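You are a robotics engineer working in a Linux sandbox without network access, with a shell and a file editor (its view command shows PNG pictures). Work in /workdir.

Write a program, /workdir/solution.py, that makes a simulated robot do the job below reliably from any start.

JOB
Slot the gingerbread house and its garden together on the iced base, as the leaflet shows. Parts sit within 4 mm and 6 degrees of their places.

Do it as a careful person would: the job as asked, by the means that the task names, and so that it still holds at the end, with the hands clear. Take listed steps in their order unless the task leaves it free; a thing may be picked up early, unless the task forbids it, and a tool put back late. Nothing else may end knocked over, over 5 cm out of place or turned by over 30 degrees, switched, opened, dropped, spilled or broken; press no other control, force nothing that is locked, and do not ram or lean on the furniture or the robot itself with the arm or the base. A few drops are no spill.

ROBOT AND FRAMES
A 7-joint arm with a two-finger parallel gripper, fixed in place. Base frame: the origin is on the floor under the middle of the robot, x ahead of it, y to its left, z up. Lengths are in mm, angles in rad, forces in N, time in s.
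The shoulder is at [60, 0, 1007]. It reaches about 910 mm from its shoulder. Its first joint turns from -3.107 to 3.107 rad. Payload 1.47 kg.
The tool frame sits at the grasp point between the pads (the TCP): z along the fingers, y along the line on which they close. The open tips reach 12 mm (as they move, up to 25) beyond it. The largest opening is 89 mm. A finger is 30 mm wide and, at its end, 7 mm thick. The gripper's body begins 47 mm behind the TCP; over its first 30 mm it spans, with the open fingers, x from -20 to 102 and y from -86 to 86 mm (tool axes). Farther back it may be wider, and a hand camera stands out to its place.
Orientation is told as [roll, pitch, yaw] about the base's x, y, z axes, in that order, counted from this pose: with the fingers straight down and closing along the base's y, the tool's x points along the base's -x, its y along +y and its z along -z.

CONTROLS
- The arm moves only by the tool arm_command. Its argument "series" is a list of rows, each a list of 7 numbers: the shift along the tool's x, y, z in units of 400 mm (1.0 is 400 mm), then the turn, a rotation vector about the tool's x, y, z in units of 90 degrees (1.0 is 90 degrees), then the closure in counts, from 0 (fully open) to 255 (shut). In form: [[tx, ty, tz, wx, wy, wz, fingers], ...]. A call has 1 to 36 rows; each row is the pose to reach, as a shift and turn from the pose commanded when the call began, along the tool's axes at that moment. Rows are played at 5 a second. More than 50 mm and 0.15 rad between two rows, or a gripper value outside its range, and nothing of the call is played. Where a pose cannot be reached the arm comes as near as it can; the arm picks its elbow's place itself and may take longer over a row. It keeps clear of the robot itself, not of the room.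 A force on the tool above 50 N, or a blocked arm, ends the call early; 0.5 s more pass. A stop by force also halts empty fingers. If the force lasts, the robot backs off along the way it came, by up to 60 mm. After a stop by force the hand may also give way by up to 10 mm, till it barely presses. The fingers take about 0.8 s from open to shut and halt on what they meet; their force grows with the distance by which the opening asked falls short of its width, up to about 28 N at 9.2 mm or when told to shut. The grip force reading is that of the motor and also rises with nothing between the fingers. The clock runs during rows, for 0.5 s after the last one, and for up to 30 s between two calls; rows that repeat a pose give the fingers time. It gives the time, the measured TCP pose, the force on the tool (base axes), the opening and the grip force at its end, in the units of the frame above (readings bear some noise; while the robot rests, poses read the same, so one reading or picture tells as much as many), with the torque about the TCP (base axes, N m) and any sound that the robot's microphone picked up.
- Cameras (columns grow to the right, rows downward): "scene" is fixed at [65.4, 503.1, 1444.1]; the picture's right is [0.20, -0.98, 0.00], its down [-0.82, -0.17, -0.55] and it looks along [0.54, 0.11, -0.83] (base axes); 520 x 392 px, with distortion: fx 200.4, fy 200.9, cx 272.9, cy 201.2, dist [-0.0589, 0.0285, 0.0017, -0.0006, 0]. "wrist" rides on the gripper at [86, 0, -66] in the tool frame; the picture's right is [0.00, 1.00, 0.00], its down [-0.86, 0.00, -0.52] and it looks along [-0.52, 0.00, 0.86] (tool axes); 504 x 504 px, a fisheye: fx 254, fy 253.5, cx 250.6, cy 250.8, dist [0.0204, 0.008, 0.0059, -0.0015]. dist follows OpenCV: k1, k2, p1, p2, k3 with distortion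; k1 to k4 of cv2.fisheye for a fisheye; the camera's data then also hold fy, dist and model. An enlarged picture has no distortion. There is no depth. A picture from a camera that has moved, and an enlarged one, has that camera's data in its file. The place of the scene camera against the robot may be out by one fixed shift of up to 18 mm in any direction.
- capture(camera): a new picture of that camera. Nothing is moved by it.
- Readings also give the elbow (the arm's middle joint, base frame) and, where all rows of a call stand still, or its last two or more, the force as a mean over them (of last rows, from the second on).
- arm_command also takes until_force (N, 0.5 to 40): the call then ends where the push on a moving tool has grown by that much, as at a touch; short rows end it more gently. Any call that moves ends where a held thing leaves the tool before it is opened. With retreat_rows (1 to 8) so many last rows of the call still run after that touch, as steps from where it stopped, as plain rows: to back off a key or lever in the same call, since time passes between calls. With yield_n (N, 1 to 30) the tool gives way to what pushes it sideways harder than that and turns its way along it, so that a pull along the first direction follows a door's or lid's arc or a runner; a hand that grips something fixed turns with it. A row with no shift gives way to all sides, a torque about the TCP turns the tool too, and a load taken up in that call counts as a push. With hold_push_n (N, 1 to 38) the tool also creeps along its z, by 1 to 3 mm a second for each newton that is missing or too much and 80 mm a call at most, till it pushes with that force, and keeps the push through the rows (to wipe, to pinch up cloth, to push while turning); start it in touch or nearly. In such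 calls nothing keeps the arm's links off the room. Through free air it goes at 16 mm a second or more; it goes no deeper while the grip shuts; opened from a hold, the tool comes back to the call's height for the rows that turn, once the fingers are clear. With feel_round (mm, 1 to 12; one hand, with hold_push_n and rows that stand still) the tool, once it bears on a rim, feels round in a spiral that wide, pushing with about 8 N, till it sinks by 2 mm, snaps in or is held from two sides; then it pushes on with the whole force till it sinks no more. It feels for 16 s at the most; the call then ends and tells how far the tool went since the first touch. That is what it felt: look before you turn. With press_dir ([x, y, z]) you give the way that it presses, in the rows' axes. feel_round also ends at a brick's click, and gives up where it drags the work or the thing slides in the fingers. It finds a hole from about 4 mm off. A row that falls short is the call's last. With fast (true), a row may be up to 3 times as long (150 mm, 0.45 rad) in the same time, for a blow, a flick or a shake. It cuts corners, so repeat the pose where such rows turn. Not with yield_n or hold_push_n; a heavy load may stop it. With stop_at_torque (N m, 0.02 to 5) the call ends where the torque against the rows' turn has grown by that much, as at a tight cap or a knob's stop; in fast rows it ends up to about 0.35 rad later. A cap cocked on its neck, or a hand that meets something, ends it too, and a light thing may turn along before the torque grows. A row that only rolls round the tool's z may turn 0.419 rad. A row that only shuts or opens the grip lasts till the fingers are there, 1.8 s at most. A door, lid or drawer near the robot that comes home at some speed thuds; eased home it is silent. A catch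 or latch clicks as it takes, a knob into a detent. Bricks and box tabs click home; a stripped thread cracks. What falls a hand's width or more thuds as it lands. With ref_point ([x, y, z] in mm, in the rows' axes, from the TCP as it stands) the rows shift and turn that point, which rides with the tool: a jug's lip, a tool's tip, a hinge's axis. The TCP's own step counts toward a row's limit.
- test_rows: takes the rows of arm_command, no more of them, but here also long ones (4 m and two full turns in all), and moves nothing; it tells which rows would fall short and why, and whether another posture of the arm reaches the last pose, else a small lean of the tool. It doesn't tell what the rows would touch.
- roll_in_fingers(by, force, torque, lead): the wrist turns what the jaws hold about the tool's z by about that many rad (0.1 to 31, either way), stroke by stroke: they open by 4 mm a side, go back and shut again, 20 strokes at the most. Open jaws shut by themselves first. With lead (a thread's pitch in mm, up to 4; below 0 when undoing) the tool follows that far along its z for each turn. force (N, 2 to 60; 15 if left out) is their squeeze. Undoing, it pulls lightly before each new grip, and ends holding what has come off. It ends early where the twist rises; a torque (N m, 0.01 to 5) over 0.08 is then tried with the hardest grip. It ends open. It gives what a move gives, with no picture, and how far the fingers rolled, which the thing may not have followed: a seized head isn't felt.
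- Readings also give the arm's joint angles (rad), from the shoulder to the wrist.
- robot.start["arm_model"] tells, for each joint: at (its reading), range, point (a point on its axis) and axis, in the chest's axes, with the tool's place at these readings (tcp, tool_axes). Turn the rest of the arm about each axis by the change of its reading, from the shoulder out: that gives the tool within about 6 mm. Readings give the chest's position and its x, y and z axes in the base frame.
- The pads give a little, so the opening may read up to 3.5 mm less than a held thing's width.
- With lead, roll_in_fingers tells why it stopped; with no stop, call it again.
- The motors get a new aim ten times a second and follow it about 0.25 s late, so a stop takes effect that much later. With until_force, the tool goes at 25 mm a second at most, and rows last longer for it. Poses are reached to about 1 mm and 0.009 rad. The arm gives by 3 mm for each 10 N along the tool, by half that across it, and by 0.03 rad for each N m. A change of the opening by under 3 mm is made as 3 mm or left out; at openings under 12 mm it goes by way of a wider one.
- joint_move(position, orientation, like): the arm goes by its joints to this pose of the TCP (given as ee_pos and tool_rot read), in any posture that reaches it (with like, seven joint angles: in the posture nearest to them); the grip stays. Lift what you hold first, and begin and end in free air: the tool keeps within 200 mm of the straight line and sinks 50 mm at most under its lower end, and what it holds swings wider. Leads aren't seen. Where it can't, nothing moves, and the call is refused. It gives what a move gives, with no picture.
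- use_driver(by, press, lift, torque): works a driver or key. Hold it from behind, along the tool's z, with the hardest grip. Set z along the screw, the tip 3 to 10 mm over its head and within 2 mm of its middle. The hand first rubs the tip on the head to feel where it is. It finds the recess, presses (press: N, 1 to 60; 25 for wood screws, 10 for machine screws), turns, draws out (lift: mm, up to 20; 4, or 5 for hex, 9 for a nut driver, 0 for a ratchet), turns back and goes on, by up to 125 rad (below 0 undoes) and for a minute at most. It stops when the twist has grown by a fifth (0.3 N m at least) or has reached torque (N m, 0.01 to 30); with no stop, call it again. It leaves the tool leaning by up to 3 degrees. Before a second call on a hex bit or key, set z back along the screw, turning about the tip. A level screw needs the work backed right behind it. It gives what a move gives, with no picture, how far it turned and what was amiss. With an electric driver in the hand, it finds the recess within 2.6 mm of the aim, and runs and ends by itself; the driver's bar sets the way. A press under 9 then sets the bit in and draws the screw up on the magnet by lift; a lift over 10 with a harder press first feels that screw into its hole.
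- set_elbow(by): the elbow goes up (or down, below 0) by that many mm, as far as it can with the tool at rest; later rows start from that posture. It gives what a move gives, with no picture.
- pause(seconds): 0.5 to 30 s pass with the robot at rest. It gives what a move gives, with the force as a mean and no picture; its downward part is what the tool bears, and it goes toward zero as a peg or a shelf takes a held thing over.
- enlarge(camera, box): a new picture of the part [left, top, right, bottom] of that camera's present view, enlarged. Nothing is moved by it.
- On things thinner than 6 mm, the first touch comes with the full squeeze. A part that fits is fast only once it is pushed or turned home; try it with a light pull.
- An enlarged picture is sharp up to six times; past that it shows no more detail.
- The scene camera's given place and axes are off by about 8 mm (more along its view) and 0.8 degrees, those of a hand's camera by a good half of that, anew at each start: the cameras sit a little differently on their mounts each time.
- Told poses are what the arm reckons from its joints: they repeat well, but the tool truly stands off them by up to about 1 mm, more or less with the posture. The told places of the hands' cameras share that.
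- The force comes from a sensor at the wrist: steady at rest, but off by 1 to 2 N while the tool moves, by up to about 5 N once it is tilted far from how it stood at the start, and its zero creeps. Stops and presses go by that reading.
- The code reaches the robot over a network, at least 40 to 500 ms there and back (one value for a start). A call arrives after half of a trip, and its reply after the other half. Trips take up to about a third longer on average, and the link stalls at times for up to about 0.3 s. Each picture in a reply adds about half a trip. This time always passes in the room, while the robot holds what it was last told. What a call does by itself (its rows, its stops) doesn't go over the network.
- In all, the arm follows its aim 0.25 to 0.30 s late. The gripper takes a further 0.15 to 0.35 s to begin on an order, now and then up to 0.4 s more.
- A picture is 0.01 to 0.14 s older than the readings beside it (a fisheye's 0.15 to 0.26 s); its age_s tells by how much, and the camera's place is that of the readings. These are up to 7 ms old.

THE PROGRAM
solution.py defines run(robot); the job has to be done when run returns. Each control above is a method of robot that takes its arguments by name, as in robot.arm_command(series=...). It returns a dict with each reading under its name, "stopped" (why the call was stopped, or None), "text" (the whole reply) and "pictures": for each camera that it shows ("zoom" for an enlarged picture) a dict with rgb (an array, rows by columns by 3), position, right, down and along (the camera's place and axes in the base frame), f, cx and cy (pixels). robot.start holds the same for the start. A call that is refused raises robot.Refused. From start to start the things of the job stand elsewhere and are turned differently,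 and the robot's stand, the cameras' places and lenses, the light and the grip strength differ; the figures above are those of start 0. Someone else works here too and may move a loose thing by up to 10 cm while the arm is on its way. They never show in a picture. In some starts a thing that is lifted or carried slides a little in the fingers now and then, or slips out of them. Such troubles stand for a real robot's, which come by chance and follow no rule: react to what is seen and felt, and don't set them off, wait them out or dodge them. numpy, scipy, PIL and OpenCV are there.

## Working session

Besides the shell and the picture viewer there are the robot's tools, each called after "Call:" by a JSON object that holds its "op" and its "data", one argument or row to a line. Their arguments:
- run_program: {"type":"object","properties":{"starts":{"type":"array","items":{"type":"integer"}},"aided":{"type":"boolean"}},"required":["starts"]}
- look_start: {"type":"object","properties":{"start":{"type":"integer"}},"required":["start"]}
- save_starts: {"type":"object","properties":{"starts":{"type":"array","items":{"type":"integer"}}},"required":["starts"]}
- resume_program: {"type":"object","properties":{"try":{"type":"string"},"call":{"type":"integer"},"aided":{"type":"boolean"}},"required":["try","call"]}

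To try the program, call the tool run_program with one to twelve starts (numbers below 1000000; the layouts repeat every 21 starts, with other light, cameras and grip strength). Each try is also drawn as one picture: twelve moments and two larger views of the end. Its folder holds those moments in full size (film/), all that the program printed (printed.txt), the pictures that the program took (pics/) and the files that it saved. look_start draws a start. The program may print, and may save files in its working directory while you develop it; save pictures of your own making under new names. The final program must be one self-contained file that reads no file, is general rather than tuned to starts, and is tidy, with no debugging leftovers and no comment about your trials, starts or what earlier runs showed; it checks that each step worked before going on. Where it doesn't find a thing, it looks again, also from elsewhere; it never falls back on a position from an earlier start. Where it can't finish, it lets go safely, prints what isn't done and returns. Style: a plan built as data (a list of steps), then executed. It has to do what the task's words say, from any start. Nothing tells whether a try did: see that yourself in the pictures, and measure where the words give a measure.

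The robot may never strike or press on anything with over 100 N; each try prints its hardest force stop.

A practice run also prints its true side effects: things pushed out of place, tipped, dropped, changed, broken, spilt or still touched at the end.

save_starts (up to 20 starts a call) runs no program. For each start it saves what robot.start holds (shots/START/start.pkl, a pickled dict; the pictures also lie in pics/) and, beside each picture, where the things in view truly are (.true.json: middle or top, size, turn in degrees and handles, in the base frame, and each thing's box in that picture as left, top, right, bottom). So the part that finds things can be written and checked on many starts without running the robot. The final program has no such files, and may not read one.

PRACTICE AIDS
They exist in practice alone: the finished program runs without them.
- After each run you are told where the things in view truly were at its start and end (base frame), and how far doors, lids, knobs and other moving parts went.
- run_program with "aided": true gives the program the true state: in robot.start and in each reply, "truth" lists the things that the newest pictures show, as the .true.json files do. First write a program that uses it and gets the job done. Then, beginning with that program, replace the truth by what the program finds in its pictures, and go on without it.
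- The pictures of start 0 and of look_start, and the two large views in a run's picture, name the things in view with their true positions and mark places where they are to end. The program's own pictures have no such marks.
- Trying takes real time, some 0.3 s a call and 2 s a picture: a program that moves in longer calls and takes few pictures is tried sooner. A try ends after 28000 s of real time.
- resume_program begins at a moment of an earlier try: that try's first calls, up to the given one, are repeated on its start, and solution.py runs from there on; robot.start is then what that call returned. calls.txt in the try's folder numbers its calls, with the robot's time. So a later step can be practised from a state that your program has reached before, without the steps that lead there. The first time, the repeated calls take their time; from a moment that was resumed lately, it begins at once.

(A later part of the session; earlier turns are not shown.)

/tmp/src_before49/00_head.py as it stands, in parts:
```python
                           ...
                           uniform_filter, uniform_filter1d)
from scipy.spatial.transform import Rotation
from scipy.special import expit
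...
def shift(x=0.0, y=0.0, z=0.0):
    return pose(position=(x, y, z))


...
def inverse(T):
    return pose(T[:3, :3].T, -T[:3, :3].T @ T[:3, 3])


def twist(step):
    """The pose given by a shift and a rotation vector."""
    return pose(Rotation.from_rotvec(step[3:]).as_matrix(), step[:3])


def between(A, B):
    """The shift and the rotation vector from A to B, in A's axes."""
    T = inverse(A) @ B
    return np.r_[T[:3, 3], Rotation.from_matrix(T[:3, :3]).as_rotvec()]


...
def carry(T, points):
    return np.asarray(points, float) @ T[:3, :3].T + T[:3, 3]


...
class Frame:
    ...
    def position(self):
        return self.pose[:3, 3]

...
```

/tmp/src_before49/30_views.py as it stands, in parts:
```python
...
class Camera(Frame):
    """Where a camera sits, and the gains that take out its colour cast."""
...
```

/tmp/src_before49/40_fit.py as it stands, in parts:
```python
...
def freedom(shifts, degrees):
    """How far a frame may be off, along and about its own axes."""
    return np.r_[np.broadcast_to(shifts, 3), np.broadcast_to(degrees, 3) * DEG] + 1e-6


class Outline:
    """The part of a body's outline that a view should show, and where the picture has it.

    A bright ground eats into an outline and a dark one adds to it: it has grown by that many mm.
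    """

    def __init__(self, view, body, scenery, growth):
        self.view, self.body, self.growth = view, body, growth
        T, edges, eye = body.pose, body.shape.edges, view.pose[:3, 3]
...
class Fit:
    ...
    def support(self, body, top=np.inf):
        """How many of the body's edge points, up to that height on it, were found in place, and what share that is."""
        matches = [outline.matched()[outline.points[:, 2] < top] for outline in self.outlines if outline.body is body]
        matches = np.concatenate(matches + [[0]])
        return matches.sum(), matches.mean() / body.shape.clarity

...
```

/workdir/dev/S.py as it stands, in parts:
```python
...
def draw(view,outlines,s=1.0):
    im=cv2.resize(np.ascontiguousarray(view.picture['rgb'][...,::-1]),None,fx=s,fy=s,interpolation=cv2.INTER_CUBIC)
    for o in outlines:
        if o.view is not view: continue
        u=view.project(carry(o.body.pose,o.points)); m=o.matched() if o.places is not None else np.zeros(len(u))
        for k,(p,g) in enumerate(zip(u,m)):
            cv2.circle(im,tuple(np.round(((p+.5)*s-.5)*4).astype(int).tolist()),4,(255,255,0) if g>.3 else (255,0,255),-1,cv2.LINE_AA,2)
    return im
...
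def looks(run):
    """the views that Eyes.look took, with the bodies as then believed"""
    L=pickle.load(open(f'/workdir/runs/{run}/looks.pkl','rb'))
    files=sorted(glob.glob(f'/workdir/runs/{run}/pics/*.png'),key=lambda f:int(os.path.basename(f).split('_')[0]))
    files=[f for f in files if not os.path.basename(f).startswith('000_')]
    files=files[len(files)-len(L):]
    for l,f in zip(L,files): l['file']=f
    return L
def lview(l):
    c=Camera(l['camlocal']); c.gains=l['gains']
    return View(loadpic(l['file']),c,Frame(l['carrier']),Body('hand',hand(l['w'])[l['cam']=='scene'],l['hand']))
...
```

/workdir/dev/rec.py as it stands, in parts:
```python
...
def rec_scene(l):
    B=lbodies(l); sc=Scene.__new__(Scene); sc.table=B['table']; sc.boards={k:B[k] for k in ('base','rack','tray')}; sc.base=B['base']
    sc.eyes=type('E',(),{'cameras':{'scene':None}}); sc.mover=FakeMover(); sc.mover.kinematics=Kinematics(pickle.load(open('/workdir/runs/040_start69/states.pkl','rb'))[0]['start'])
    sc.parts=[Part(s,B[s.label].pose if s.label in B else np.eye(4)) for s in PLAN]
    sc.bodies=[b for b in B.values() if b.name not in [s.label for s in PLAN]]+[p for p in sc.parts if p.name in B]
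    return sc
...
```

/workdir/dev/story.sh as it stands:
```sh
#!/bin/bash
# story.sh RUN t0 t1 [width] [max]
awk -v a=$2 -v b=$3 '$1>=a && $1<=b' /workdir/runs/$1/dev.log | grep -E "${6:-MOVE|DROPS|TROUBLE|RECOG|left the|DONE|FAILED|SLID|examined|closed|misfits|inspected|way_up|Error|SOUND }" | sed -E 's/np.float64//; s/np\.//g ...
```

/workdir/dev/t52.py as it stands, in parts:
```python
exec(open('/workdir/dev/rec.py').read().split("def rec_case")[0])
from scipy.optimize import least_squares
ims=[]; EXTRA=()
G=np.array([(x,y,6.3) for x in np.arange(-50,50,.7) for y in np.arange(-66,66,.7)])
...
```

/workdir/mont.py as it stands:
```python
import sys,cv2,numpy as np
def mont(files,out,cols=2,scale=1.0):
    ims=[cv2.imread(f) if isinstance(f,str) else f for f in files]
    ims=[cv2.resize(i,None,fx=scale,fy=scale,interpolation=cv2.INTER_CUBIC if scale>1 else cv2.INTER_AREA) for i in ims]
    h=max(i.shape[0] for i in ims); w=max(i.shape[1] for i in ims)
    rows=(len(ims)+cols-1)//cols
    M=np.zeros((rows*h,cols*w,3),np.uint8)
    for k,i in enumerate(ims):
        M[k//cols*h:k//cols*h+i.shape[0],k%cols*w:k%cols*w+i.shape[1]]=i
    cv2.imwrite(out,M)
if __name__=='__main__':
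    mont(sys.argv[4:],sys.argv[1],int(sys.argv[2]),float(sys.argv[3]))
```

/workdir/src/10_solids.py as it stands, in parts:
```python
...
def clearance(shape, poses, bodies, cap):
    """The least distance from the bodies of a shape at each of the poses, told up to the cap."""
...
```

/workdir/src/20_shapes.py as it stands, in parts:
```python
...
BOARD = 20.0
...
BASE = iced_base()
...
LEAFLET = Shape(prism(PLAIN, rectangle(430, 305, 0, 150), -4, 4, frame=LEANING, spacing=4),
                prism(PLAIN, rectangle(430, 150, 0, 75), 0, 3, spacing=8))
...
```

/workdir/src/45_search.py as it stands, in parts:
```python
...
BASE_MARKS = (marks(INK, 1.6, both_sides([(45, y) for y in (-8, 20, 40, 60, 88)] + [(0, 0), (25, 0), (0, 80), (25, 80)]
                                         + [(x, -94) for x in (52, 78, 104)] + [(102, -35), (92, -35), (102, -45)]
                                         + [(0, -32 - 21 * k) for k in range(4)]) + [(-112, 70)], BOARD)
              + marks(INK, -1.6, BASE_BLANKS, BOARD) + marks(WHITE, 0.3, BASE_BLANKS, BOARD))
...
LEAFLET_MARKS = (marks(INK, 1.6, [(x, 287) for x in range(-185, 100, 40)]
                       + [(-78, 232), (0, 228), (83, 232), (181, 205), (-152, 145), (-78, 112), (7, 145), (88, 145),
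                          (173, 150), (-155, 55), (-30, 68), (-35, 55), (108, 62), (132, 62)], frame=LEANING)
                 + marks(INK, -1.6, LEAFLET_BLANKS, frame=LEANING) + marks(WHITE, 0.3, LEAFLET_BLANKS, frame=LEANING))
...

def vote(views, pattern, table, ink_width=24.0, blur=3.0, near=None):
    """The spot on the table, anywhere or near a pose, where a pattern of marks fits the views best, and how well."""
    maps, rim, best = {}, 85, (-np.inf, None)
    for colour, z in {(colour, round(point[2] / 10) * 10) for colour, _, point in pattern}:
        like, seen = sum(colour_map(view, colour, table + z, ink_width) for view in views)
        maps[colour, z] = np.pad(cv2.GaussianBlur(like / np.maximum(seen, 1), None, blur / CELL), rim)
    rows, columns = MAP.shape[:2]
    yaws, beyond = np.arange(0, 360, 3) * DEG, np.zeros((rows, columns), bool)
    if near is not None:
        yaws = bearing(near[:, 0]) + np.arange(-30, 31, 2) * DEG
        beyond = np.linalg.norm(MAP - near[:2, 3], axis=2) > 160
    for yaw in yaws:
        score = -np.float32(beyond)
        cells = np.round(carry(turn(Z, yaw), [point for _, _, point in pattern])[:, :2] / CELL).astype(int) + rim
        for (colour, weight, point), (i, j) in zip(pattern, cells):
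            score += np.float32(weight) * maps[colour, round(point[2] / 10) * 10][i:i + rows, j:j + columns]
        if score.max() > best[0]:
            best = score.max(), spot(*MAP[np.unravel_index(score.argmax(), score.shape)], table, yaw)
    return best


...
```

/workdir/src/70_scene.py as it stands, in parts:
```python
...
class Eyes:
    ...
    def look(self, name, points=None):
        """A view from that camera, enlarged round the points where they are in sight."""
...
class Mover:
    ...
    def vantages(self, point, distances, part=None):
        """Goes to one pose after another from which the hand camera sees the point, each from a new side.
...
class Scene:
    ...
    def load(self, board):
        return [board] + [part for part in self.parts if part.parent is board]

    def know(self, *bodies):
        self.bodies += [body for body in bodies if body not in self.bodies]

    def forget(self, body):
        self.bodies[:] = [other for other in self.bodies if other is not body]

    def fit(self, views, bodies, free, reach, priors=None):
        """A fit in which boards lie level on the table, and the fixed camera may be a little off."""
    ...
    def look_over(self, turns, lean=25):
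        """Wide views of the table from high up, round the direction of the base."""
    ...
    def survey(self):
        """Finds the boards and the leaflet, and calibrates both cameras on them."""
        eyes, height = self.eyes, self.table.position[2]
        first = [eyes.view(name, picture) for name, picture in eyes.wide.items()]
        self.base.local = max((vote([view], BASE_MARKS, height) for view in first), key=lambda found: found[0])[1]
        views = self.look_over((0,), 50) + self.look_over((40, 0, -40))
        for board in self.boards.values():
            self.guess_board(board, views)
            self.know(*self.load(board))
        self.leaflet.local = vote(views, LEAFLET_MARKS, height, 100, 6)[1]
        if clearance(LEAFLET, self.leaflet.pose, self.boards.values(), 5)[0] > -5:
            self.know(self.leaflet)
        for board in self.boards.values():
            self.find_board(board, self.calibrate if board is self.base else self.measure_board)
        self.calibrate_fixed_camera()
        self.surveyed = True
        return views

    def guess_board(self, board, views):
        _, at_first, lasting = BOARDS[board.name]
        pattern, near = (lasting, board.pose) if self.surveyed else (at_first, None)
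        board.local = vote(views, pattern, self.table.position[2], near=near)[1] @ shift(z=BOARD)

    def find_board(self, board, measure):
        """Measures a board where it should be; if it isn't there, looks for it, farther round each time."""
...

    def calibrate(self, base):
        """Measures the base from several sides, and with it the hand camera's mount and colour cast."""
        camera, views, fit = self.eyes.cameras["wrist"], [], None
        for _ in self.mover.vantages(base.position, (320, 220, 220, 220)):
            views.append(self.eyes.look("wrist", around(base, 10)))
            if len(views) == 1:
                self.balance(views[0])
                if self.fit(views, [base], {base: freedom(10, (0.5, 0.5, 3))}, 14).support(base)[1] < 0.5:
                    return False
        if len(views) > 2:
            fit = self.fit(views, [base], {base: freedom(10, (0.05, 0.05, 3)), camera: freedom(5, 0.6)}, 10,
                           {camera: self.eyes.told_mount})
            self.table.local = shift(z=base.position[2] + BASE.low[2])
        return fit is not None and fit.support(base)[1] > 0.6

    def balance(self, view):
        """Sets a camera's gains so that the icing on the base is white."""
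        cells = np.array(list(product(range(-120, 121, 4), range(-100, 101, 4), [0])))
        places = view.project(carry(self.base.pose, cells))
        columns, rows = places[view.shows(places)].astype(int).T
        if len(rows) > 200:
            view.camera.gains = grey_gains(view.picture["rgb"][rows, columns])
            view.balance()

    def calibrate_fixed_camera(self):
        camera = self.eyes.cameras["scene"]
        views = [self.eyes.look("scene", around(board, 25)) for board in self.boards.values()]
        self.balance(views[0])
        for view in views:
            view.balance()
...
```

View /workdir/v/a.png

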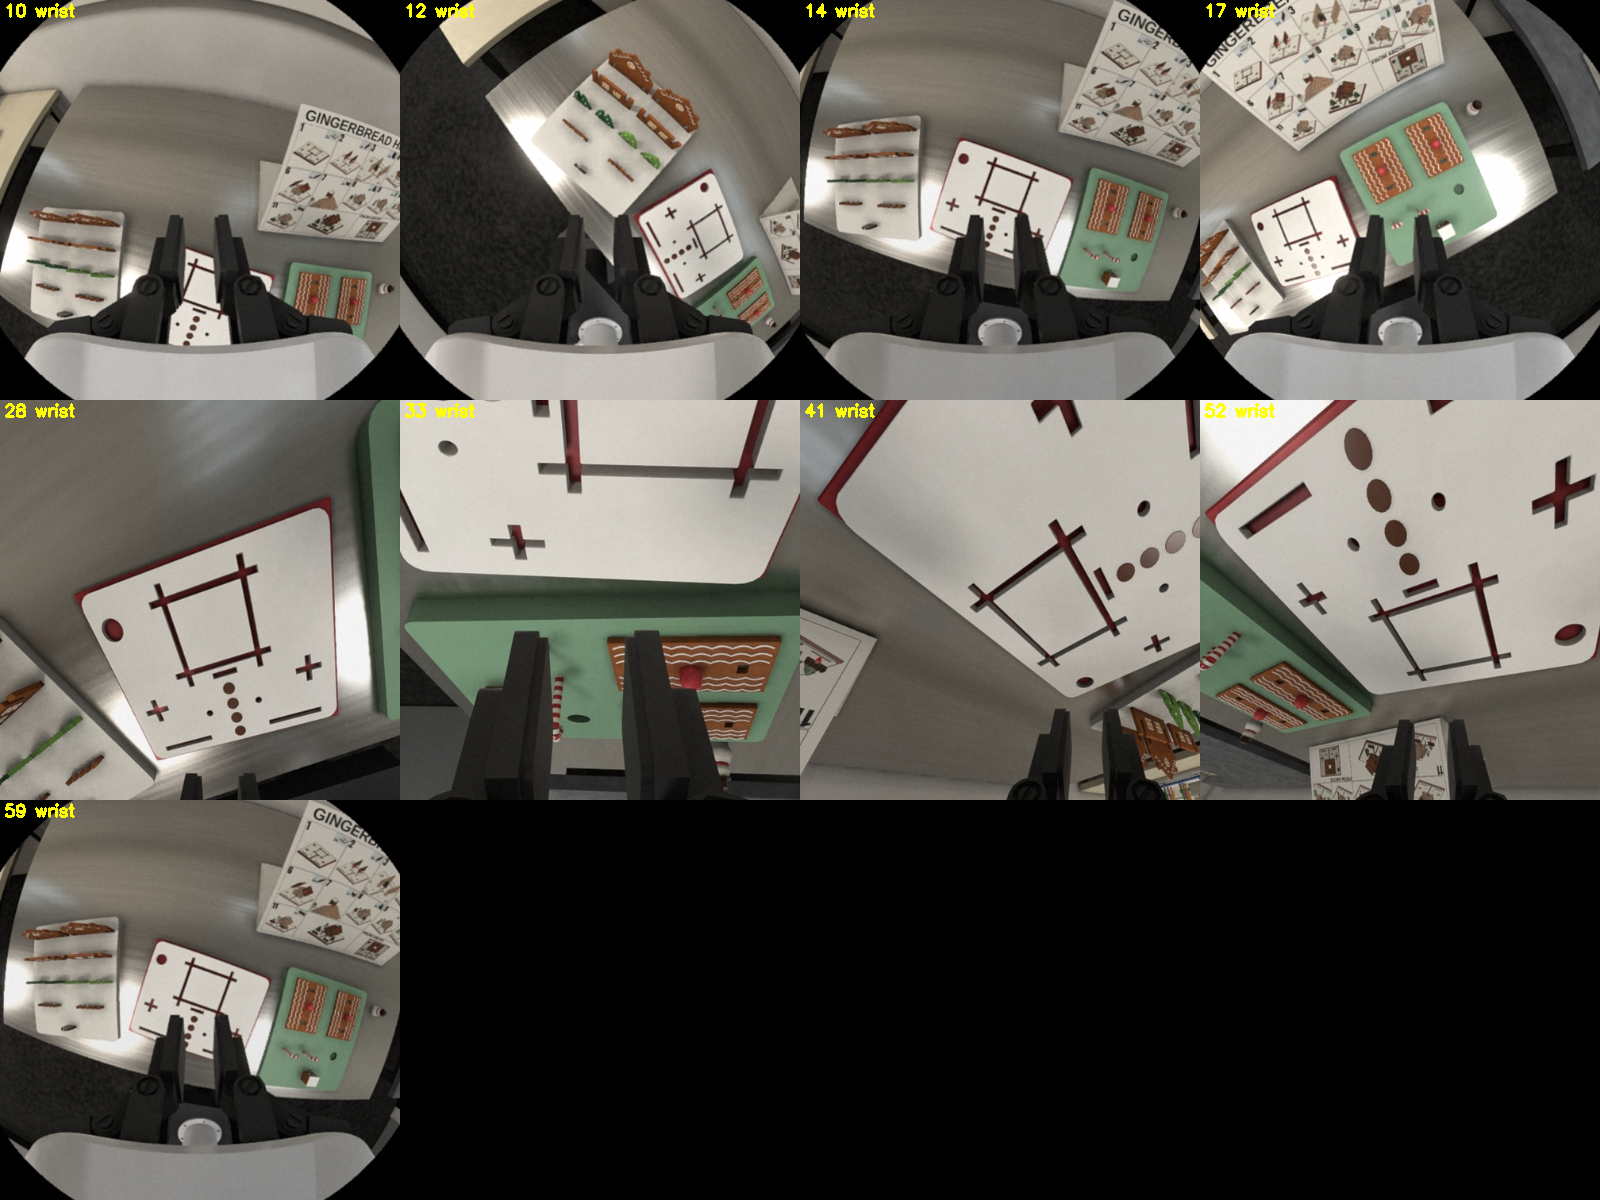

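```bash
cd /workdir; cat dev/S.py; cat dev/lay.py | head -30; cat > dev/t72.py <<'E'
exec(open('/workdir/dev/rec.py').read().split("CASES=")[0])
L=[l for l in looks('050_start140') if 27<l['t']<53]
for l in L:
    sc=rec_scene(l); v=lview(l); T0=sc.base.local
    for reach in (10,14,20,28):
        sc.base.local=T0
        f=sc.fit([v],[sc.base],{sc.base:freedom(10,(0.5,0.5,3))},reach); print(l['t'],reach,'%d %.2f'%f.support(sc.base),between(T0,sc.base.local)*[1,1,1,57,57,57])
    t0=time.time(); s,T=vote([v],BASE_MARKS,740,near=T0); print('  vote',s,between(T0,T@shift(z=20))*[1,1,1,57,57,57],time.time()-t0)
E
python3 dev/t72.py; grep -h -m1 -A0 " Camera " runs/04[39]*/dev.log runs/050*/dev.log | cut -c1-80
```

```text
"""offline helpers on top of the sources"""
import glob,sys,os,json,pickle,time
for _f in sorted(glob.glob('/workdir/src/[0-9]*.py')): exec(compile(open(_f).read(),_f,'exec'),globals())
sys.path.insert(0,'/workdir')
from mont import mont
np.set_printoptions(precision=2,suppress=True,linewidth=200)
def loadpic(f):
    d=json.load(open(f[:-4]+'.json'))
    for k in ('position','right','down','along','dist'):
        if k in d: d[k]=np.array(d[k],float)
    d['rgb']=cv2.imread(f)[...,::-1].copy(); d['file']=f; return d
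def loadrun(r,kind=''):
    return [loadpic(f) for f in sorted(glob.glob(f'/workdir/runs/{r}/pics/*{kind}.png'),key=lambda f:int(os.path.basename(f).split('_')[0]))]
MOUNT0=pose(Rotation.from_matrix(np.array([[0,1,0],[-0.8557,0,-0.5175],[-0.5175,0,0.8557]]).T).as_matrix(),[86.15,0.1,-66.4])
def wview(pic,cam,w=89):
    tool=Frame(told_pose(pic)@inverse(MOUNT0)); return View(pic,cam,tool,Body('hand',hand(int(round(w)))[0],np.eye(4),tool))
def draw(view,outlines,s=1.0):
    im=cv2.resize(np.ascontiguousarray(view.picture['rgb'][...,::-1]),None,fx=s,fy=s,interpolation=cv2.INTER_CUBIC)
    for o in outlines:
        if o.view is not view: continue
        u=view.project(carry(o.body.pose,o.points)); m=o.matched() if o.places is not None else np.zeros(len(u))
        for k,(p,g) in enumerate(zip(u,m)):
            cv2.circle(im,tuple(np.round(((p+.5)*s-.5)*4).astype(int).tolist()),4,(255,255,0) if g>.3 else (255,0,255),-1,cv2.LINE_AA,2)
    return im
def ortho(view,T,x0,x1,y0,y1,s):
    xs=np.arange(x0,x1,1/s)+.5/s; ys=np.arange(y1,y0,-1/s)-.5/s
    A,B=np.meshgrid(xs,ys); u=view.project(carry(T,np.stack([A,B,0*A],-1))).astype(np.float32)
    return cv2.remap(np.ascontiguousarray(view.picture['rgb'][...,::-1]),u[...,0],u[...,1],cv2.INTER_CUBIC)
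def grid(im,x0,x1,y0,y1,s,step=10,lab=20):
    ov=im.copy()
    for x in range(int(np.ceil(x0/step))*step,int(x1)+1,step):
        u=int(round((x-x0)*s-.5)); cv2.line(ov,(u,0),(u,im.shape[0]),(255,255,0),1)
    for y in range(int(np.ceil(y0/step))*step,int(y1)+1,step):
        v=int(round((y1-y)*s-.5)); cv2.line(ov,(0,v),(im.shape[1],v),(255,255,0),1)
    im=cv2.addWeighted(ov,0.3,im,0.7,0)
    for x in range(int(np.ceil(x0/lab))*lab,int(x1)+1,lab): cv2.putText(im,str(x),(int((x-x0)*s)+1,12),0,0.4,(0,255,255),1)
    for y in range(int(np.ceil(y0/lab))*lab,int(y1)+1,lab): cv2.putText(im,str(y),(1,int((y1-y)*s)-2),0,0.4,(0,255,255),1)
    return im
def looks(run):
    """the views that Eyes.look took, with the bodies as then believed"""
    L=pickle.load(open(f'/workdir/runs/{run}/looks.pkl','rb'))
    files=sorted(glob.glob(f'/workdir/runs/{run}/pics/*.png'),key=lambda f:int(os.path.basename(f).split('_')[0]))
    files=[f for f in files if not os.path.basename(f).startswith('000_')]
    files=files[len(files)-len(L):]
    for l,f in zip(L,files): l['file']=f
    return L
def lview(l):
    c=Camera(l['camlocal']); c.gains=l['gains']
    return View(loadpic(l['file']),c,Frame(l['carrier']),Body('hand',hand(l['w'])[l['cam']=='scene'],l['hand']))
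def lbodies(l):
    sh={s.label:s.kind.shape for s in PLAN}|dict(table=TABLE,base=BASE,rack=RACK,tray=TRAY,leaflet=LEAFLET)
    B={n:Body(n,sh[n],T) for n,T,p in l['bodies']}
    for n,T,p in l['bodies']:
        if p in B: B[n].put(T,B[p])
    return B
exec(open('/workdir/dev/S.py').read())
def layout(i):
    st=pickle.load(open(f'/workdir/shots/{i}/start.pkl','rb'))
    t=json.load(open(f'/workdir/shots/{i}/pics/000_scene.true.json'))['things']
    g=lambda n:[x for x in t if x['name']==n]
    b=g('iced house base')[0]; base=Body('base',BASE,spot(*b['centre'][:2],761,b['yaw']*DEG))
    G=g('gingerbread gable'); rack=Body('rack',RACK,spot(*np.mean([x['centre'][:2] for x in G],0),760,G[0]['yaw']*DEG))
    G=g('gingerbread roof panel'); tray=Body('tray',TRAY,spot(*np.mean([x['centre'][:2] for x in G],0),760,G[0]['yaw']*DEG))
    return st,dict(base=base,rack=rack,tray=tray,table=Body('table',TABLE,shift(z=740)))

class FakeMover: pass
def fake_scene(i):
    st,B=layout(i); sc=Scene.__new__(Scene); sc.mover=FakeMover(); sc.mover.kinematics=Kinematics(st)
    sc.table=B['table']; sc.base=B['base']; sc.boards={k:B[k] for k in ('base','rack','tray')}
    sc.parts=[Part(s,s.stock,B[s.board]) if s.board else Part(s,B['tray'].pose@spot(170,-100,-20,1)) for s in PLAN]
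    sc.bodies=list(B.values())+sc.parts
    return sc
def show(sc,p,tr):
    if tr is None: return 'NONE r=%.0f'%np.hypot(*(p.middle[:2]-[60,0]))
    to=carry(inverse(sc.base.pose),tr.place.position).round()
    return '%s w%.0f x%s lean %.0f %.0f cost %.1f r=%.0f to %s %s'%(tr.grip[:3,3].round(),tr.width,tr.grip[:3,0].round(1),lean_of(p.pose@tr.grip)/DEG,lean_of(tr.place.goal()@tr.grip)/DEG,tr.cost,np.hypot(*(p.middle[:2]-[60,0])),to,'' if tr.place.parent else 'LAY')
27.5 10 1405 0.91 [ 4.79  3.32  1.15  0.2  -0.08 -0.61]
27.5 14 1405 0.91 [ 4.79  3.32  1.15  0.2  -0.08 -0.61]
27.5 20 1405 0.91 [ 4.79  3.32  1.15  0.2  -0.08 -0.61]
27.5 28 1405 0.91 [ 4.79  3.32  1.15  0.2  -0.08 -0.61]
  vote 1.179041 [3.56 4.4  0.   0.   0.   0.  ] 0.18204283714294434
32.7 10 36 0.08 [-18.28   3.56   9.77  -0.36   0.1   -2.8 ]
32.7 14 485 1.00 [-13.33 -10.51  -4.16  -0.37   0.43  -0.1 ]
32.7 20 485 1.00 [-13.33 -10.51  -4.16  -0.37   0.43  -0.1 ]
32.7 28 485 1.00 [-13.33 -10.51  -4.16  -0.37   0.43  -0.1 ]
  vote 0.39447278 [-16.21  -8.73  -1.1   -0.2    0.08  -0.  ] 0.17712807655334473
41.3 10 327 0.27 [ 5.55 -3.78 -4.01 -0.24 -0.19  0.03]
41.3 14 327 0.27 [ 5.55 -3.78 -4.01 -0.24 -0.19  0.03]
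41.3 20 997 0.90 [  5.62 -15.84  -3.91  -0.21  -0.17   0.05]
41.3 28 997 0.90 [  5.62 -15.84  -3.91  -0.21  -0.17   0.05]
  vote 0.87718755 [  9.01 -17.88  -1.1   -0.2    0.08  -0.  ] 0.17685270309448242
51.9 10 426 0.31 [-6.21  0.79 -4.42 -0.35 -0.07  0.14]
51.9 14 426 0.31 [-6.24  0.78 -4.37 -0.35 -0.06  0.14]
51.9 20 277 0.21 [ -4.95   0.35 -13.58  -5.24  -0.38  -0.39]
51.9 28 252 0.19 [-5.68  0.96 -6.49 -0.61 -0.46  0.15]
  vote 1.0506442 [ -6.88 -19.72  -1.07  -0.2    0.08  -0.  ] 0.1684274673461914
  47.1         Camera [ 2.47  0.35 -4.61 -0.25 -0.06  0.22] 
--
  47.1         Camera [-4.83  4.3   3.89 -0.09  0.35  0.04] 
--
  48.0         Camera [ 0.36  7.89 -1.48 -0.4  -0.15  0.18] 
--
  62.5         Camera [-4.   -2.63  1.19 -0.08  0.31 -0.65] 
--
  46.1         Camera [ 1.47 -2.93  2.2   0.52 -0.28  0.22] 
--
  49.5         Camera [ 1.23 -3.61 -3.31  0.1   0.32  0.22] 
--
  45.7         Camera [ 1.7   0.5   0.29  0.2  -0.85 -0.07] 
--
  63.9         Camera [ 0.14 -3.68  0.97  0.31 -0.49 -0.38] 
--
  46.2         Camera [ 0.05  0.36  6.2   0.16 -0.54  0.31] 
--
  48.0         Camera [-0.72  4.38  6.16  0.6   0.51 -0.36] 
--
  56.9         Camera [ 1.27 -2.73  5.74  0.07  0.92  0.17] 
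--
  47.7         Camera [ 1.83  0.82  1.2   0.51 -0.09 -0.51] 
--
  43.4         Camera [ 3.31  2.83 -7.91 -0.53 -0.13 -0.29] 
--
  49.9         Camera [ 4.17  2.52 -0.   -0.29  0.02 -0.57] 
--
  55.5         Camera [ 0.33 -2.52 -2.6  -0.04 -0.45  0.03] 
--
  54.4         Camera [ 0.31  0.57 -3.36 -0.28 -0.19  0.1 ] 
--
  52.2         Camera [ 3.39  4.93 -4.07  0.08 -0.37  0.25] 
--
  50.9         Camera [-3.82  5.92 -0.58  0.09  0.05 -0.04] 
--
  50.8         Camera [-1.38  5.65 -0.9   0.06  0.35  0.13] 
--
  43.2         Camera [ 4.87  2.38  3.16 -0.7   0.01  0.21] 
--
  50.0         Camera [-2.77 -0.04 -5.59 -0.02 -0.61  0.02] 
--
  46.8         Camera [ 0.95  2.33 -2.59 -0.09  0.54  0.2 ] 
--
  49.5         Camera [-1.06  5.74 -1.14  0.02  0.23  0.23] 
--
  50.7         Camera [  3.95 -20.27  15.93  -1.29  -1.23   1.64] 
--
  44.1         Camera [-4.23 -2.21 -3.24  0.06  0.32  0.24] 
--
  51.9         Camera [ -1.74 -12.89  16.54  -0.14   0.62  -1.35] 
--
  45.1         Camera [ 0.08  1.25  9.87  0.24  0.28 -0.04] 
--
  52.9         Camera [-1.1  -3.61  1.05  0.14 -0.29  0.23] 
--
  46.0         Camera [ 2.34 -2.61 12.3   0.15  0.23 -0.45] 
--
  50.9         Camera [-3.45  2.68  6.19  0.08 -0.08  0.4 ] 
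--
  45.0         Camera [ 2.3   0.32  3.95  0.28 -0.06 -0.29] 
--
  45.0         Camera [-2.03  6.64 -0.34  0.45  0.41 -0.13] 
--
  45.8         Camera [-1.54 -1.69 -2.6  -0.31  0.74  0.43] 
```

```bash
cd /workdir; python3 - <<'E'
import sys
sys.path.insert(0,'/workdir/dev'); from ed import sub
sub('00_head.py','from scipy.spatial','from scipy.optimize import least_squares\nfrom scipy.spatial')
sub('45_search.py','blur=3.0, near=None):','blur=3.0, near=None, within=160.0):')
sub('45_search.py','axis=2) > 160','axis=2) > within')
s=open('/workdir/src/70_scene.py').read()
a=s.index('    def calibrate(self, base):'); b=s.index('    def balance(self, view):')
s=s[:a]+'''    def calibrate(self, base):
        """Measures the base from several sides, and with it the hand camera's mount and colour cast.

        Each view by itself tells where the base is from the camera. That gives the start for a fit to all.
        """
        camera, told, sightings = self.eyes.cameras["wrist"], self.eyes.told_mount, {}
        for _ in self.mover.vantages(base.position, (320, 220, 220, 220, 260, 260)):
            view, last = self.eyes.look("wrist", carry(base.pose, BASE.points)), base.local
            if not sightings:
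                self.balance(view)
            base.local = vote([view], BASE_MARKS, self.table.position[2], near=last, within=45)[1] @ shift(z=BOARD)
            if self.fit([view], [base], {base: freedom(10, (0.5, 0.5, 3))}, 10).support(base)[1] > 0.6:
                sightings[view] = inverse(view.pose) @ base.pose
            else:
                base.local = last
            if len(sightings) in (0, 4):
                break
        if len(sightings) < 3:
            return False
        camera.local, base.local = hand_eye(sightings, told, base.pose)
        free = {base: freedom(10, (0.05, 0.05, 3)), camera: freedom(5, 0.6)}
        found = self.fit(list(sightings), [base], free, 6, {camera: told}).support(base)[1] > 0.6
        if found:
            self.table.local = shift(z=base.position[2] + BASE.low[2])
        else:
            camera.local = told
        return found

'''+s[b:]
a=s.index('        views = self.look_over((0,), 50)'); b=s.index('        self.calibrate_fixed_camera()')
s=s[:a]+'''        views = self.look_over((0,), 50) + self.look_over((40, 0, -40))
        stock = [board for board in self.boards.values() if board is not self.base]
        self.sketch([self.base] + stock, views)
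        self.find_board(self.base, self.calibrate)
        self.sketch(stock, views)
        for board in stock:
            self.find_board(board, self.measure_board)
'''+s[b:]
s=s.replace('''    def guess_board(self, board, views):''','''    def sketch(self, boards, views):
        """Finds about where these boards and the leaflet are."""
        for board in boards:
            self.guess_board(board, views)
            self.know(*self.load(board))
        self.leaflet.local = vote(views, LEAFLET_MARKS, self.table.position[2], 100, 6)[1]
        self.forget(self.leaflet)
        if clearance(LEAFLET, self.leaflet.pose, self.boards.values(), 5)[0] > -5:
            self.know(self.leaflet)

    def guess_board(self, board, views):''')
open('/workdir/src/70_scene.py','w').write(s)
s=open('/workdir/src/40_fit.py').read()
s=s.replace('''class Outline:''','''def hand_eye(sightings, mount, target):
    """A camera's mount, and a target's pose, that agree best with where each view has the target from the camera."""
    def poses(steps):
        return mount @ twist(steps[:6]), target @ twist(steps[6:])

    def misses(steps):
        camera, T = poses(steps)
        return np.concatenate([between(T, view.carrier.pose @ camera @ seen) / freedom(1, 0.3)
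                               for view, seen in sightings.items()] + [steps[:6] / freedom(5, 0.6)])

    return poses(least_squares(misses, np.zeros(12), x_scale=np.tile(freedom(1, 0.3), 2), loss="soft_l1").x)


class Outline:''')
open('/workdir/src/40_fit.py','w').write(s)
E
cat > dev/t73.py <<'E'
exec(open('/workdir/dev/rec.py').read().split("CASES=")[0])
for run in sys.argv[1:]:
    run=os.path.basename(run); L=looks(run)[4:8]; sc=rec_scene(L[0]); cam=Camera(L[0]['camlocal']); cam.gains=L[1]['gains']; V=[lview(l) for l in L]
    for v in V: v.camera=cam
    it=iter(V); sc.eyes.cameras['wrist']=cam; sc.eyes.told_mount=cam.local; sc.eyes.look=lambda *a:next(it); sc.mover.vantages=lambda *a:range(4)
    t0=time.time(); r=sc.calibrate(sc.base); end=looks(run)[-1]; ref=[l for l in looks(run) if l['cam']=='wrist'][-1]['camlocal']
    print(run,r,between(sc.eyes.told_mount,cam.local)*[1,1,1,57,57,57],'vs run',between(ref,cam.local)*[1,1,1,57,57,57],sc.base.position.round(1),'%.1fs'%(time.time()-t0))
E
python3 dev/t73.py runs/050* runs/049*; grep -h -B1 -E "^ *[0-9.]+ +Camera" runs/04[39]*/dev.log runs/050*/dev.log | grep rack | cut -c1-100 | awk '{print $5,$7}' | tr '\n' ';'
```

```text
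050_start134 True [-1.06  5.75 -1.14  0.02  0.23  0.23] vs run [ 0.  0. -0.  0. -0. -0.] [530.6 198.8 759.5] 2.7s
050_start138 True [ 0.02 -1.2   8.48 -0.48  0.52  0.05] vs run [-0.54 -1.73  1.12 -0.11  0.26 -0.34] [411.5 410.6 758.7] 2.4s
050_start139 True [-4.23 -2.21 -3.24  0.06  0.32  0.24] vs run [-0.  0. -0.  0.  0.  0.] [450.5 322.7 759.9] 2.2s
050_start140 True [ 0.49  7.15  6.18 -0.34 -0.25  0.34] vs run [  1.69  28.32 -15.76   0.31  -0.09   0.2 ] [430.6  83.3 760.2] 2.2s
050_start141 True [ 0.08  1.25  9.87  0.24  0.28 -0.04] vs run [ 0.  0. -0.  0.  0. -0.] [494.3 375.  760.8] 2.2s
050_start142 True [-1.1  -3.61  1.05  0.14 -0.29  0.23] vs run [ 0.  0.  0.  0. -0.  0.] [395.8 398.1 760.9] 2.6s
050_start143 True [ 2.34 -2.61 12.3   0.15  0.23 -0.45] vs run [-0.  0. -0.  0.  0. -0.] [495.3 311.1 761. ] 2.6s
050_start144 True [-3.45  2.68  6.19  0.08 -0.08  0.39] vs run [-0. -0.  0. -0.  0. -0.] [537.2  74.7 760.4] 2.3s
050_start145 True [ 2.3   0.32  3.95  0.28 -0.06 -0.29] vs run [ 0.  0.  0.  0.  0. -0.] [388.6 405.8 760.3] 2.3s
050_start146 True [-2.03  6.63 -0.33  0.45  0.41 -0.13] vs run [ 0. -0.  0. -0.  0. -0.] [433.9 448.1 761.5] 2.4s
050_start150 True [-1.54 -1.69 -2.6  -0.31  0.73  0.43] vs run [-0. -0.  0. -0.  0. -0.] [428.7 364.1 760.6] 2.3s
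049_start126 True [ 1.27 -2.73  5.74  0.07  0.91  0.17] vs run [-0.  0. -0.  0.  0. -0.] [435.5 403.9 760.8] 2.4s
049_start127 True [ 1.83  0.82  1.19  0.51 -0.09 -0.5 ] vs run [-0.  0. -0.  0.  0.  0.] [456.4 466.8 760.7] 2.5s
049_start128 True [ 3.31  2.83 -7.91 -0.52 -0.13 -0.29] vs run [-0. -0. -0. -0.  0. -0.] [410.5 432.5 760.3] 2.4s
049_start129 True [ 4.17  2.51 -0.   -0.29  0.02 -0.57] vs run [-0. -0.  0. -0.  0. -0.] [429.4 365.1 760.8] 2.7s
049_start130 True [ 0.33 -2.51 -2.6  -0.04 -0.44  0.03] vs run [-0.  0.  0.  0.  0. -0.] [526.6  57.4 760.7] 2.4s
049_start131 True [ 0.31  0.57 -3.36 -0.28 -0.19  0.1 ] vs run [-0. -0. -0. -0.  0. -0.] [510.2 115.  760.1] 2.4s
049_start132 True [ 3.39  4.93 -4.07  0.08 -0.37  0.25] vs run [ 0.  0.  0.  0. -0.  0.] [472.7 120.9 761.3] 2.7s
049_start133 True [-3.82  5.92 -0.58  0.09  0.05 -0.04] vs run [ 0. -0.  0. -0. -0.  0.] [448.5 396.2 760.6] 2.6s
049_start134 True [-1.37  5.65 -0.9   0.06  0.35  0.13] vs run [ 0. -0. -0. -0. -0.  0.] [530.6 198.8 759.2] 2.7s
049_start135 True [ 4.87  2.38  3.16 -0.7   0.01  0.21] vs run [ 0.  0. -0.  0. -0. -0.] [377.9 400.4 760.5] 2.5s
049_start136 True [-2.77 -0.04 -5.59 -0.02 -0.6   0.02] vs run [ 0.  0.  0.  0.  0. -0.] [447.1 328.1 760.8] 2.5s
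049_start137 True [ 0.95  2.32 -2.59 -0.09  0.54  0.2 ] vs run [-0.   -0.01  0.   -0.    0.    0.  ] [453.1 327.6 760.9] 2.3s
2048/0.95 415/0.77;2297/0.98 579/0.97;3205/0.89 458/0.78;3763/0.97 761/0.96;3081/0.98 433/0.82;2262/0.93 429/0.56;1526/0.91 294/0.54;3530/0.98 568/0.75;2708/0.99 589/0.90;2987/0.94 341/0.59;2823/0.97 360/0.56;1884/0.97 545/0.94;3142/1.00 458/0.87;3121/0.96 542/0.88;3673/0.99 435/0.57;4072/0.99 433/0.59;3388/0.98 533/0.72;2326/0.86 365/0.73;2509/0.84 386/0.74;3319/0.97 816/0.93;2266/0.80 508/0.79;1888/0.80 362/0.62;2563/0.86 426/0.82;2855/0.90 406/0.64;1591/0.77 362/0.64;2993/0.98 414/0.77;3337/0.94 378/0.52;1759/0.91 306/0.60;3462/0.97 593/0.82;2650/0.94 450/0.58;2150/1.00 485/0.91;1733/0.85 454/0.77;
```

```bash
cd /workdir; grep -v route runs/050_start138/dev.log | sed -n 8,18p | cut -c1-120; cat > dev/t72.py <<'E'
exec(open('/workdir/dev/rec.py').read().split("CASES=")[0])
L=looks('050_start138')[4:8]; ims=[]
for l in L:
    sc=rec_scene(l); v=lview(l); T0=sc.base.local
    s,T=vote([v],BASE_MARKS,740,near=T0,within=45); print('  vote',s,between(T0,T@shift(z=20))*[1,1,1,57,57,57])
    for reach in (10,14,20):
        sc.base.local=T@shift(z=20)
        f=sc.fit([v],[sc.base],{sc.base:freedom(10,(0.5,0.5,3))},reach); print(l['t'],reach,'%d %.2f'%f.support(sc.base),between(T0,sc.base.local)*[1,1,1,57,57,57])
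    ims.append(cv2.resize(draw(v,f.outlines),(400,400)))
cv2.imwrite('v/a.png',np.hstack(ims))
E
python3 dev/t72.py; grep -nE "side wall|side_wall" runs/050_start143/dev.log | grep -vE "fit[0-9]+|^[0-9]+: *[0-9.]+ {8}" | cut -c1-130 | head -40; dev/story.sh 050_start143 1200 1800 150 60
```

```text
  15.8   vote 4 44 0.95 [686. 240.] -48
  15.8   vote 4 48 1.05 [658. 480.] -48
  26.0   fit001 0.4s base 1408/0.92
  26.0         base [ 8.05  1.77  5.56  0.52  0.19 -0.16] 
  32.2   elbow [ 0.63  0.68  0.61  1.35 -0.65  1.59 -0.8 ] [ 0.73  0.64  0.45  1.36 -0.56  1.55 -0.85] 1.2s
  50.7   fit002 1.1s base 2029/0.43
  50.7         base [  1.42   1.01 -23.82  -0.53  -0.1   -2.14] 
  50.7         Camera [  3.95 -20.27  15.93  -1.29  -1.23   1.64] 
  59.7   jump True [ 1.53 -0.61  0.03  2.33  0.03  0.98 -0.02]
  63.0   jump True [ 0.18 -0.61  0.    2.34  0.    0.98  0.  ]
  63.0   vote 3 75 0.73 [414. 424.] -54
  vote 1.2182623 [5.63 0.59 0.   0.   0.   0.  ]
26.0 10 1423 0.92 [ 8.05  1.77  5.56  0.52  0.19 -0.16]
26.0 14 1423 0.92 [ 8.05  1.77  5.56  0.52  0.19 -0.16]
26.0 20 1423 0.92 [ 8.05  1.77  5.56  0.52  0.19 -0.16]
  vote 0.47231016 [-4.3  -9.97 -5.49 -0.52 -0.19  0.  ]
31.0 10 525 0.88 [-7.92 -6.8  -1.75 -0.83  0.29 -0.23]
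31.0 14 525 0.88 [-7.92 -6.8  -1.75 -0.83  0.29 -0.23]
31.0 20 525 0.88 [-7.92 -6.8  -1.75 -0.83  0.29 -0.22]
  vote 0.94169563 [ 6.94 -8.76 -5.46 -0.52 -0.19  0.  ]
40.3 10 1008 0.91 [ 7.89 -9.12 -2.27 -0.55 -0.83 -0.06]
40.3 14 1008 0.91 [ 7.89 -9.12 -2.27 -0.55 -0.83 -0.06]
40.3 20 1008 0.91 [ 7.89 -9.12 -2.27 -0.55 -0.83 -0.06]
  vote 1.0801824 [ -1.19 -12.48  -5.46  -0.52  -0.19   0.  ]
50.7 10 1238 0.95 [ -2.76 -13.99  -1.52  -1.16  -0.26  -0.21]
50.7 14 1238 0.95 [ -2.76 -13.99  -1.52  -1.16  -0.26  -0.21]
50.7 20 1238 0.95 [ -2.76 -13.99  -1.52  -1.16  -0.26  -0.21]
82: 103.3 MOVE left side wall
119: 160.4 DONE left side wall [0. 0. 0. 0. 0. 0.] rounds 1
120: 160.4 MOVE right side wall
166: 216.9 DONE right side wall [ 0. -0. -0.  0. -0. -0.] rounds 1
651: 776.5   misfits base ['left side wall', 'right side wall', 'door', 'back gable', 'front gable', 'left dark tree half', 'right
659: 788.9   inspected left side wall True
673: 808.0   inspected right side wall False
721: 876.6 MOVE right side wall
722: 876.6 TROUBLE something rests on the right side wall
733: 892.6 TROUBLE something rests on the right side wall
744: 907.5 TROUBLE something rests on the right side wall
755: 922.2 TROUBLE something rests on the right side wall
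767: 938.1 TROUBLE something rests on the right side wall
778: 952.7 TROUBLE something rests on the right side wall
789: 967.5 TROUBLE something rests on the right side wall
800: 982.1 TROUBLE something rests on the right side wall
811: 996.5 TROUBLE something rests on the right side wall
822:1011.1 TROUBLE something rests on the right side wall
833:1025.8 TROUBLE something rests on the right side wall
844:1040.5 TROUBLE something rests on the right side wall
855:1055.2 TROUBLE something rests on the right side wall
866:1069.7 FAILED right side wall
998:1145.9   misfits base ['left side wall', 'right side wall', 'door', 'back gable', 'front gable', 'left dark tree half', 'right
1006:1155.7   inspected left side wall True
1007:1155.7   inspected right side wall False
1541:1703.2   inspected left side wall True
1542:1703.2   inspected right side wall False
1204.7 misfits rack []
1223.4 examined True [-0.6 -0.3 -0.3 -0.7 -0.2 -1. ] 
1223.4 inspected left dark tree half True
1248.2 closed 50.8 F 10.9 joints [ 1.2 0.49 -0.05 1.98 0.46 0.58 1.76]
1248.2 way_up [ 0. 0. 30.]
1263.6 examined True [-93.2 253.5 11.1 87.4 25.3 25.3] 
1275.6 examined True [-0.5 -0.5 -0.3 -0.9 -0.2 -1.2] 
1275.6 inspected left dark tree half True
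1294.5 closed 34.0 F 12.1 joints [0.85 0.56 0.13 1.93 0.76 1.1 0.72]
1294.5 way_up [ 0. 0. 30.]
1310.5 TROUBLE the left light tree half slipped out
1334.8 examined True [-0.2 1.3 8.9 1.5 -0.4 0.6] 
1334.8 inspected left dark tree half True
1357.7 closed 5.7 F 12.4 joints [0.8 0.26 0.02 2.24 0. 0.63 0.06]
1397.7 examined True [ 0.9 0.2 0. 0.1 -0.2 -0.7] 
1397.7 DONE left light tree half [ 0. -0. 0. -0. 0. 0.] rounds 7
1397.7 MOVE right light tree half
1413.0 closed 5.1 F 23.4 joints [ 1.11 0.58 0.01 1.78 -0. 0.79 1.71]
1465.4 examined True [ 0.5 0.3 -0.2 0.2 -0.5 0.1] 
1465.4 DONE right light tree half [ 0. 0. 0. -0. 0. 0.] rounds 1
1465.4 MOVE left candy cane
1484.6 closed 8.1 F 24.9 joints [-0.01 0.57 0.05 1.67 0.15 1.04 -2.34]
1517.9 examined True [-0.6 -0.3 0.5 0.5 5.7 -1.2] 
1517.9 DONE left candy cane [-0.43 -0. 0.02 0. 5.5 0. ] rounds 1
1517.9 MOVE right candy cane
1534.4 closed 8.1 F 24.8 joints [-0.25 0.73 0.28 1.44 -0.04 1.13 -2.3 ]
1561.7 examined True [-0.5 -0.3 0.6 1.2 5.3 0. ] 
1561.7 DONE right candy cane [-0.43 0. 0.02 0. 5.5 0. ] rounds 1
1561.7 MOVE left fence
1576.0 closed 5.7 F 23.6 joints [ 0.54 0.52 0.64 2.01 -0.44 0.75 -1.1 ]
1580.2 STOP  5: LEFT [0.4, -0.7, 0.0] w 1.6
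1580.2 TROUBLE the arm didn't get through
1597.1 examined True [-179.7 46.1 3.2 1.6 -10.5 11.1] 
1613.4 closed 5.7 F 10.1 joints [ 0.91 0.45 0.31 1.98 -0.44 0.81 -1.01]
1648.0 examined True [-0.2 0.6 0.3 0.6 -0.2 0.4] 
1648.0 DONE left fence [ 0. 0. 0. 0. -0. -0.] rounds 2
1648.0 MOVE right fence
1660.5 closed 5.7 F 23.8 joints [ 0.98 0.58 0.44 1.83 -0.32 0.81 -0.96]
1692.0 examined True [-0.8 0.5 -0.6 0.1 -0.3 -0.6] 
1692.0 DONE right fence [-0. 0. 0. 0. -0. -0.] rounds 1
1703.2 examined True [ 0.7 0.6 0.5 -0. 0.1 -0. ] 
1703.2 inspected left side wall True
1703.2 inspected right side wall False
1710.8 examined True [ 0.1 -0.2 0.2 -0.2 -0.2 0.4] 
1710.8 inspected door True
1710.8 inspected back gable True
1710.8 inspected front gable True
1718.7 examined True [-0.1 -0.7 1.2 -0.9 0.3 -0.1] 
1718.7 inspected snowman True
1718.7 inspected left roof panel True
1718.7 inspected right roof panel True
1728.1 examined True [-0.1 0.7 0. -0.2 0. 0.1] 
1728.1 inspected chimney True
1728.1 inspected left dark tree half True
1728.1 inspected right dark tree half True
1741.7 examined True [ 0.2 -0.2 -0.4 -0.2 0.1 0.4] 
1741.7 inspected left light tree half True
1750.9 examined True [-0.6 1.3 -0.4 1.3 0.7 -0.4] 
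1750.9 inspected right light tree half True
1760.4 examined True [ 0. 0.1 0.5 1.3 5.2 -2. ] 
```

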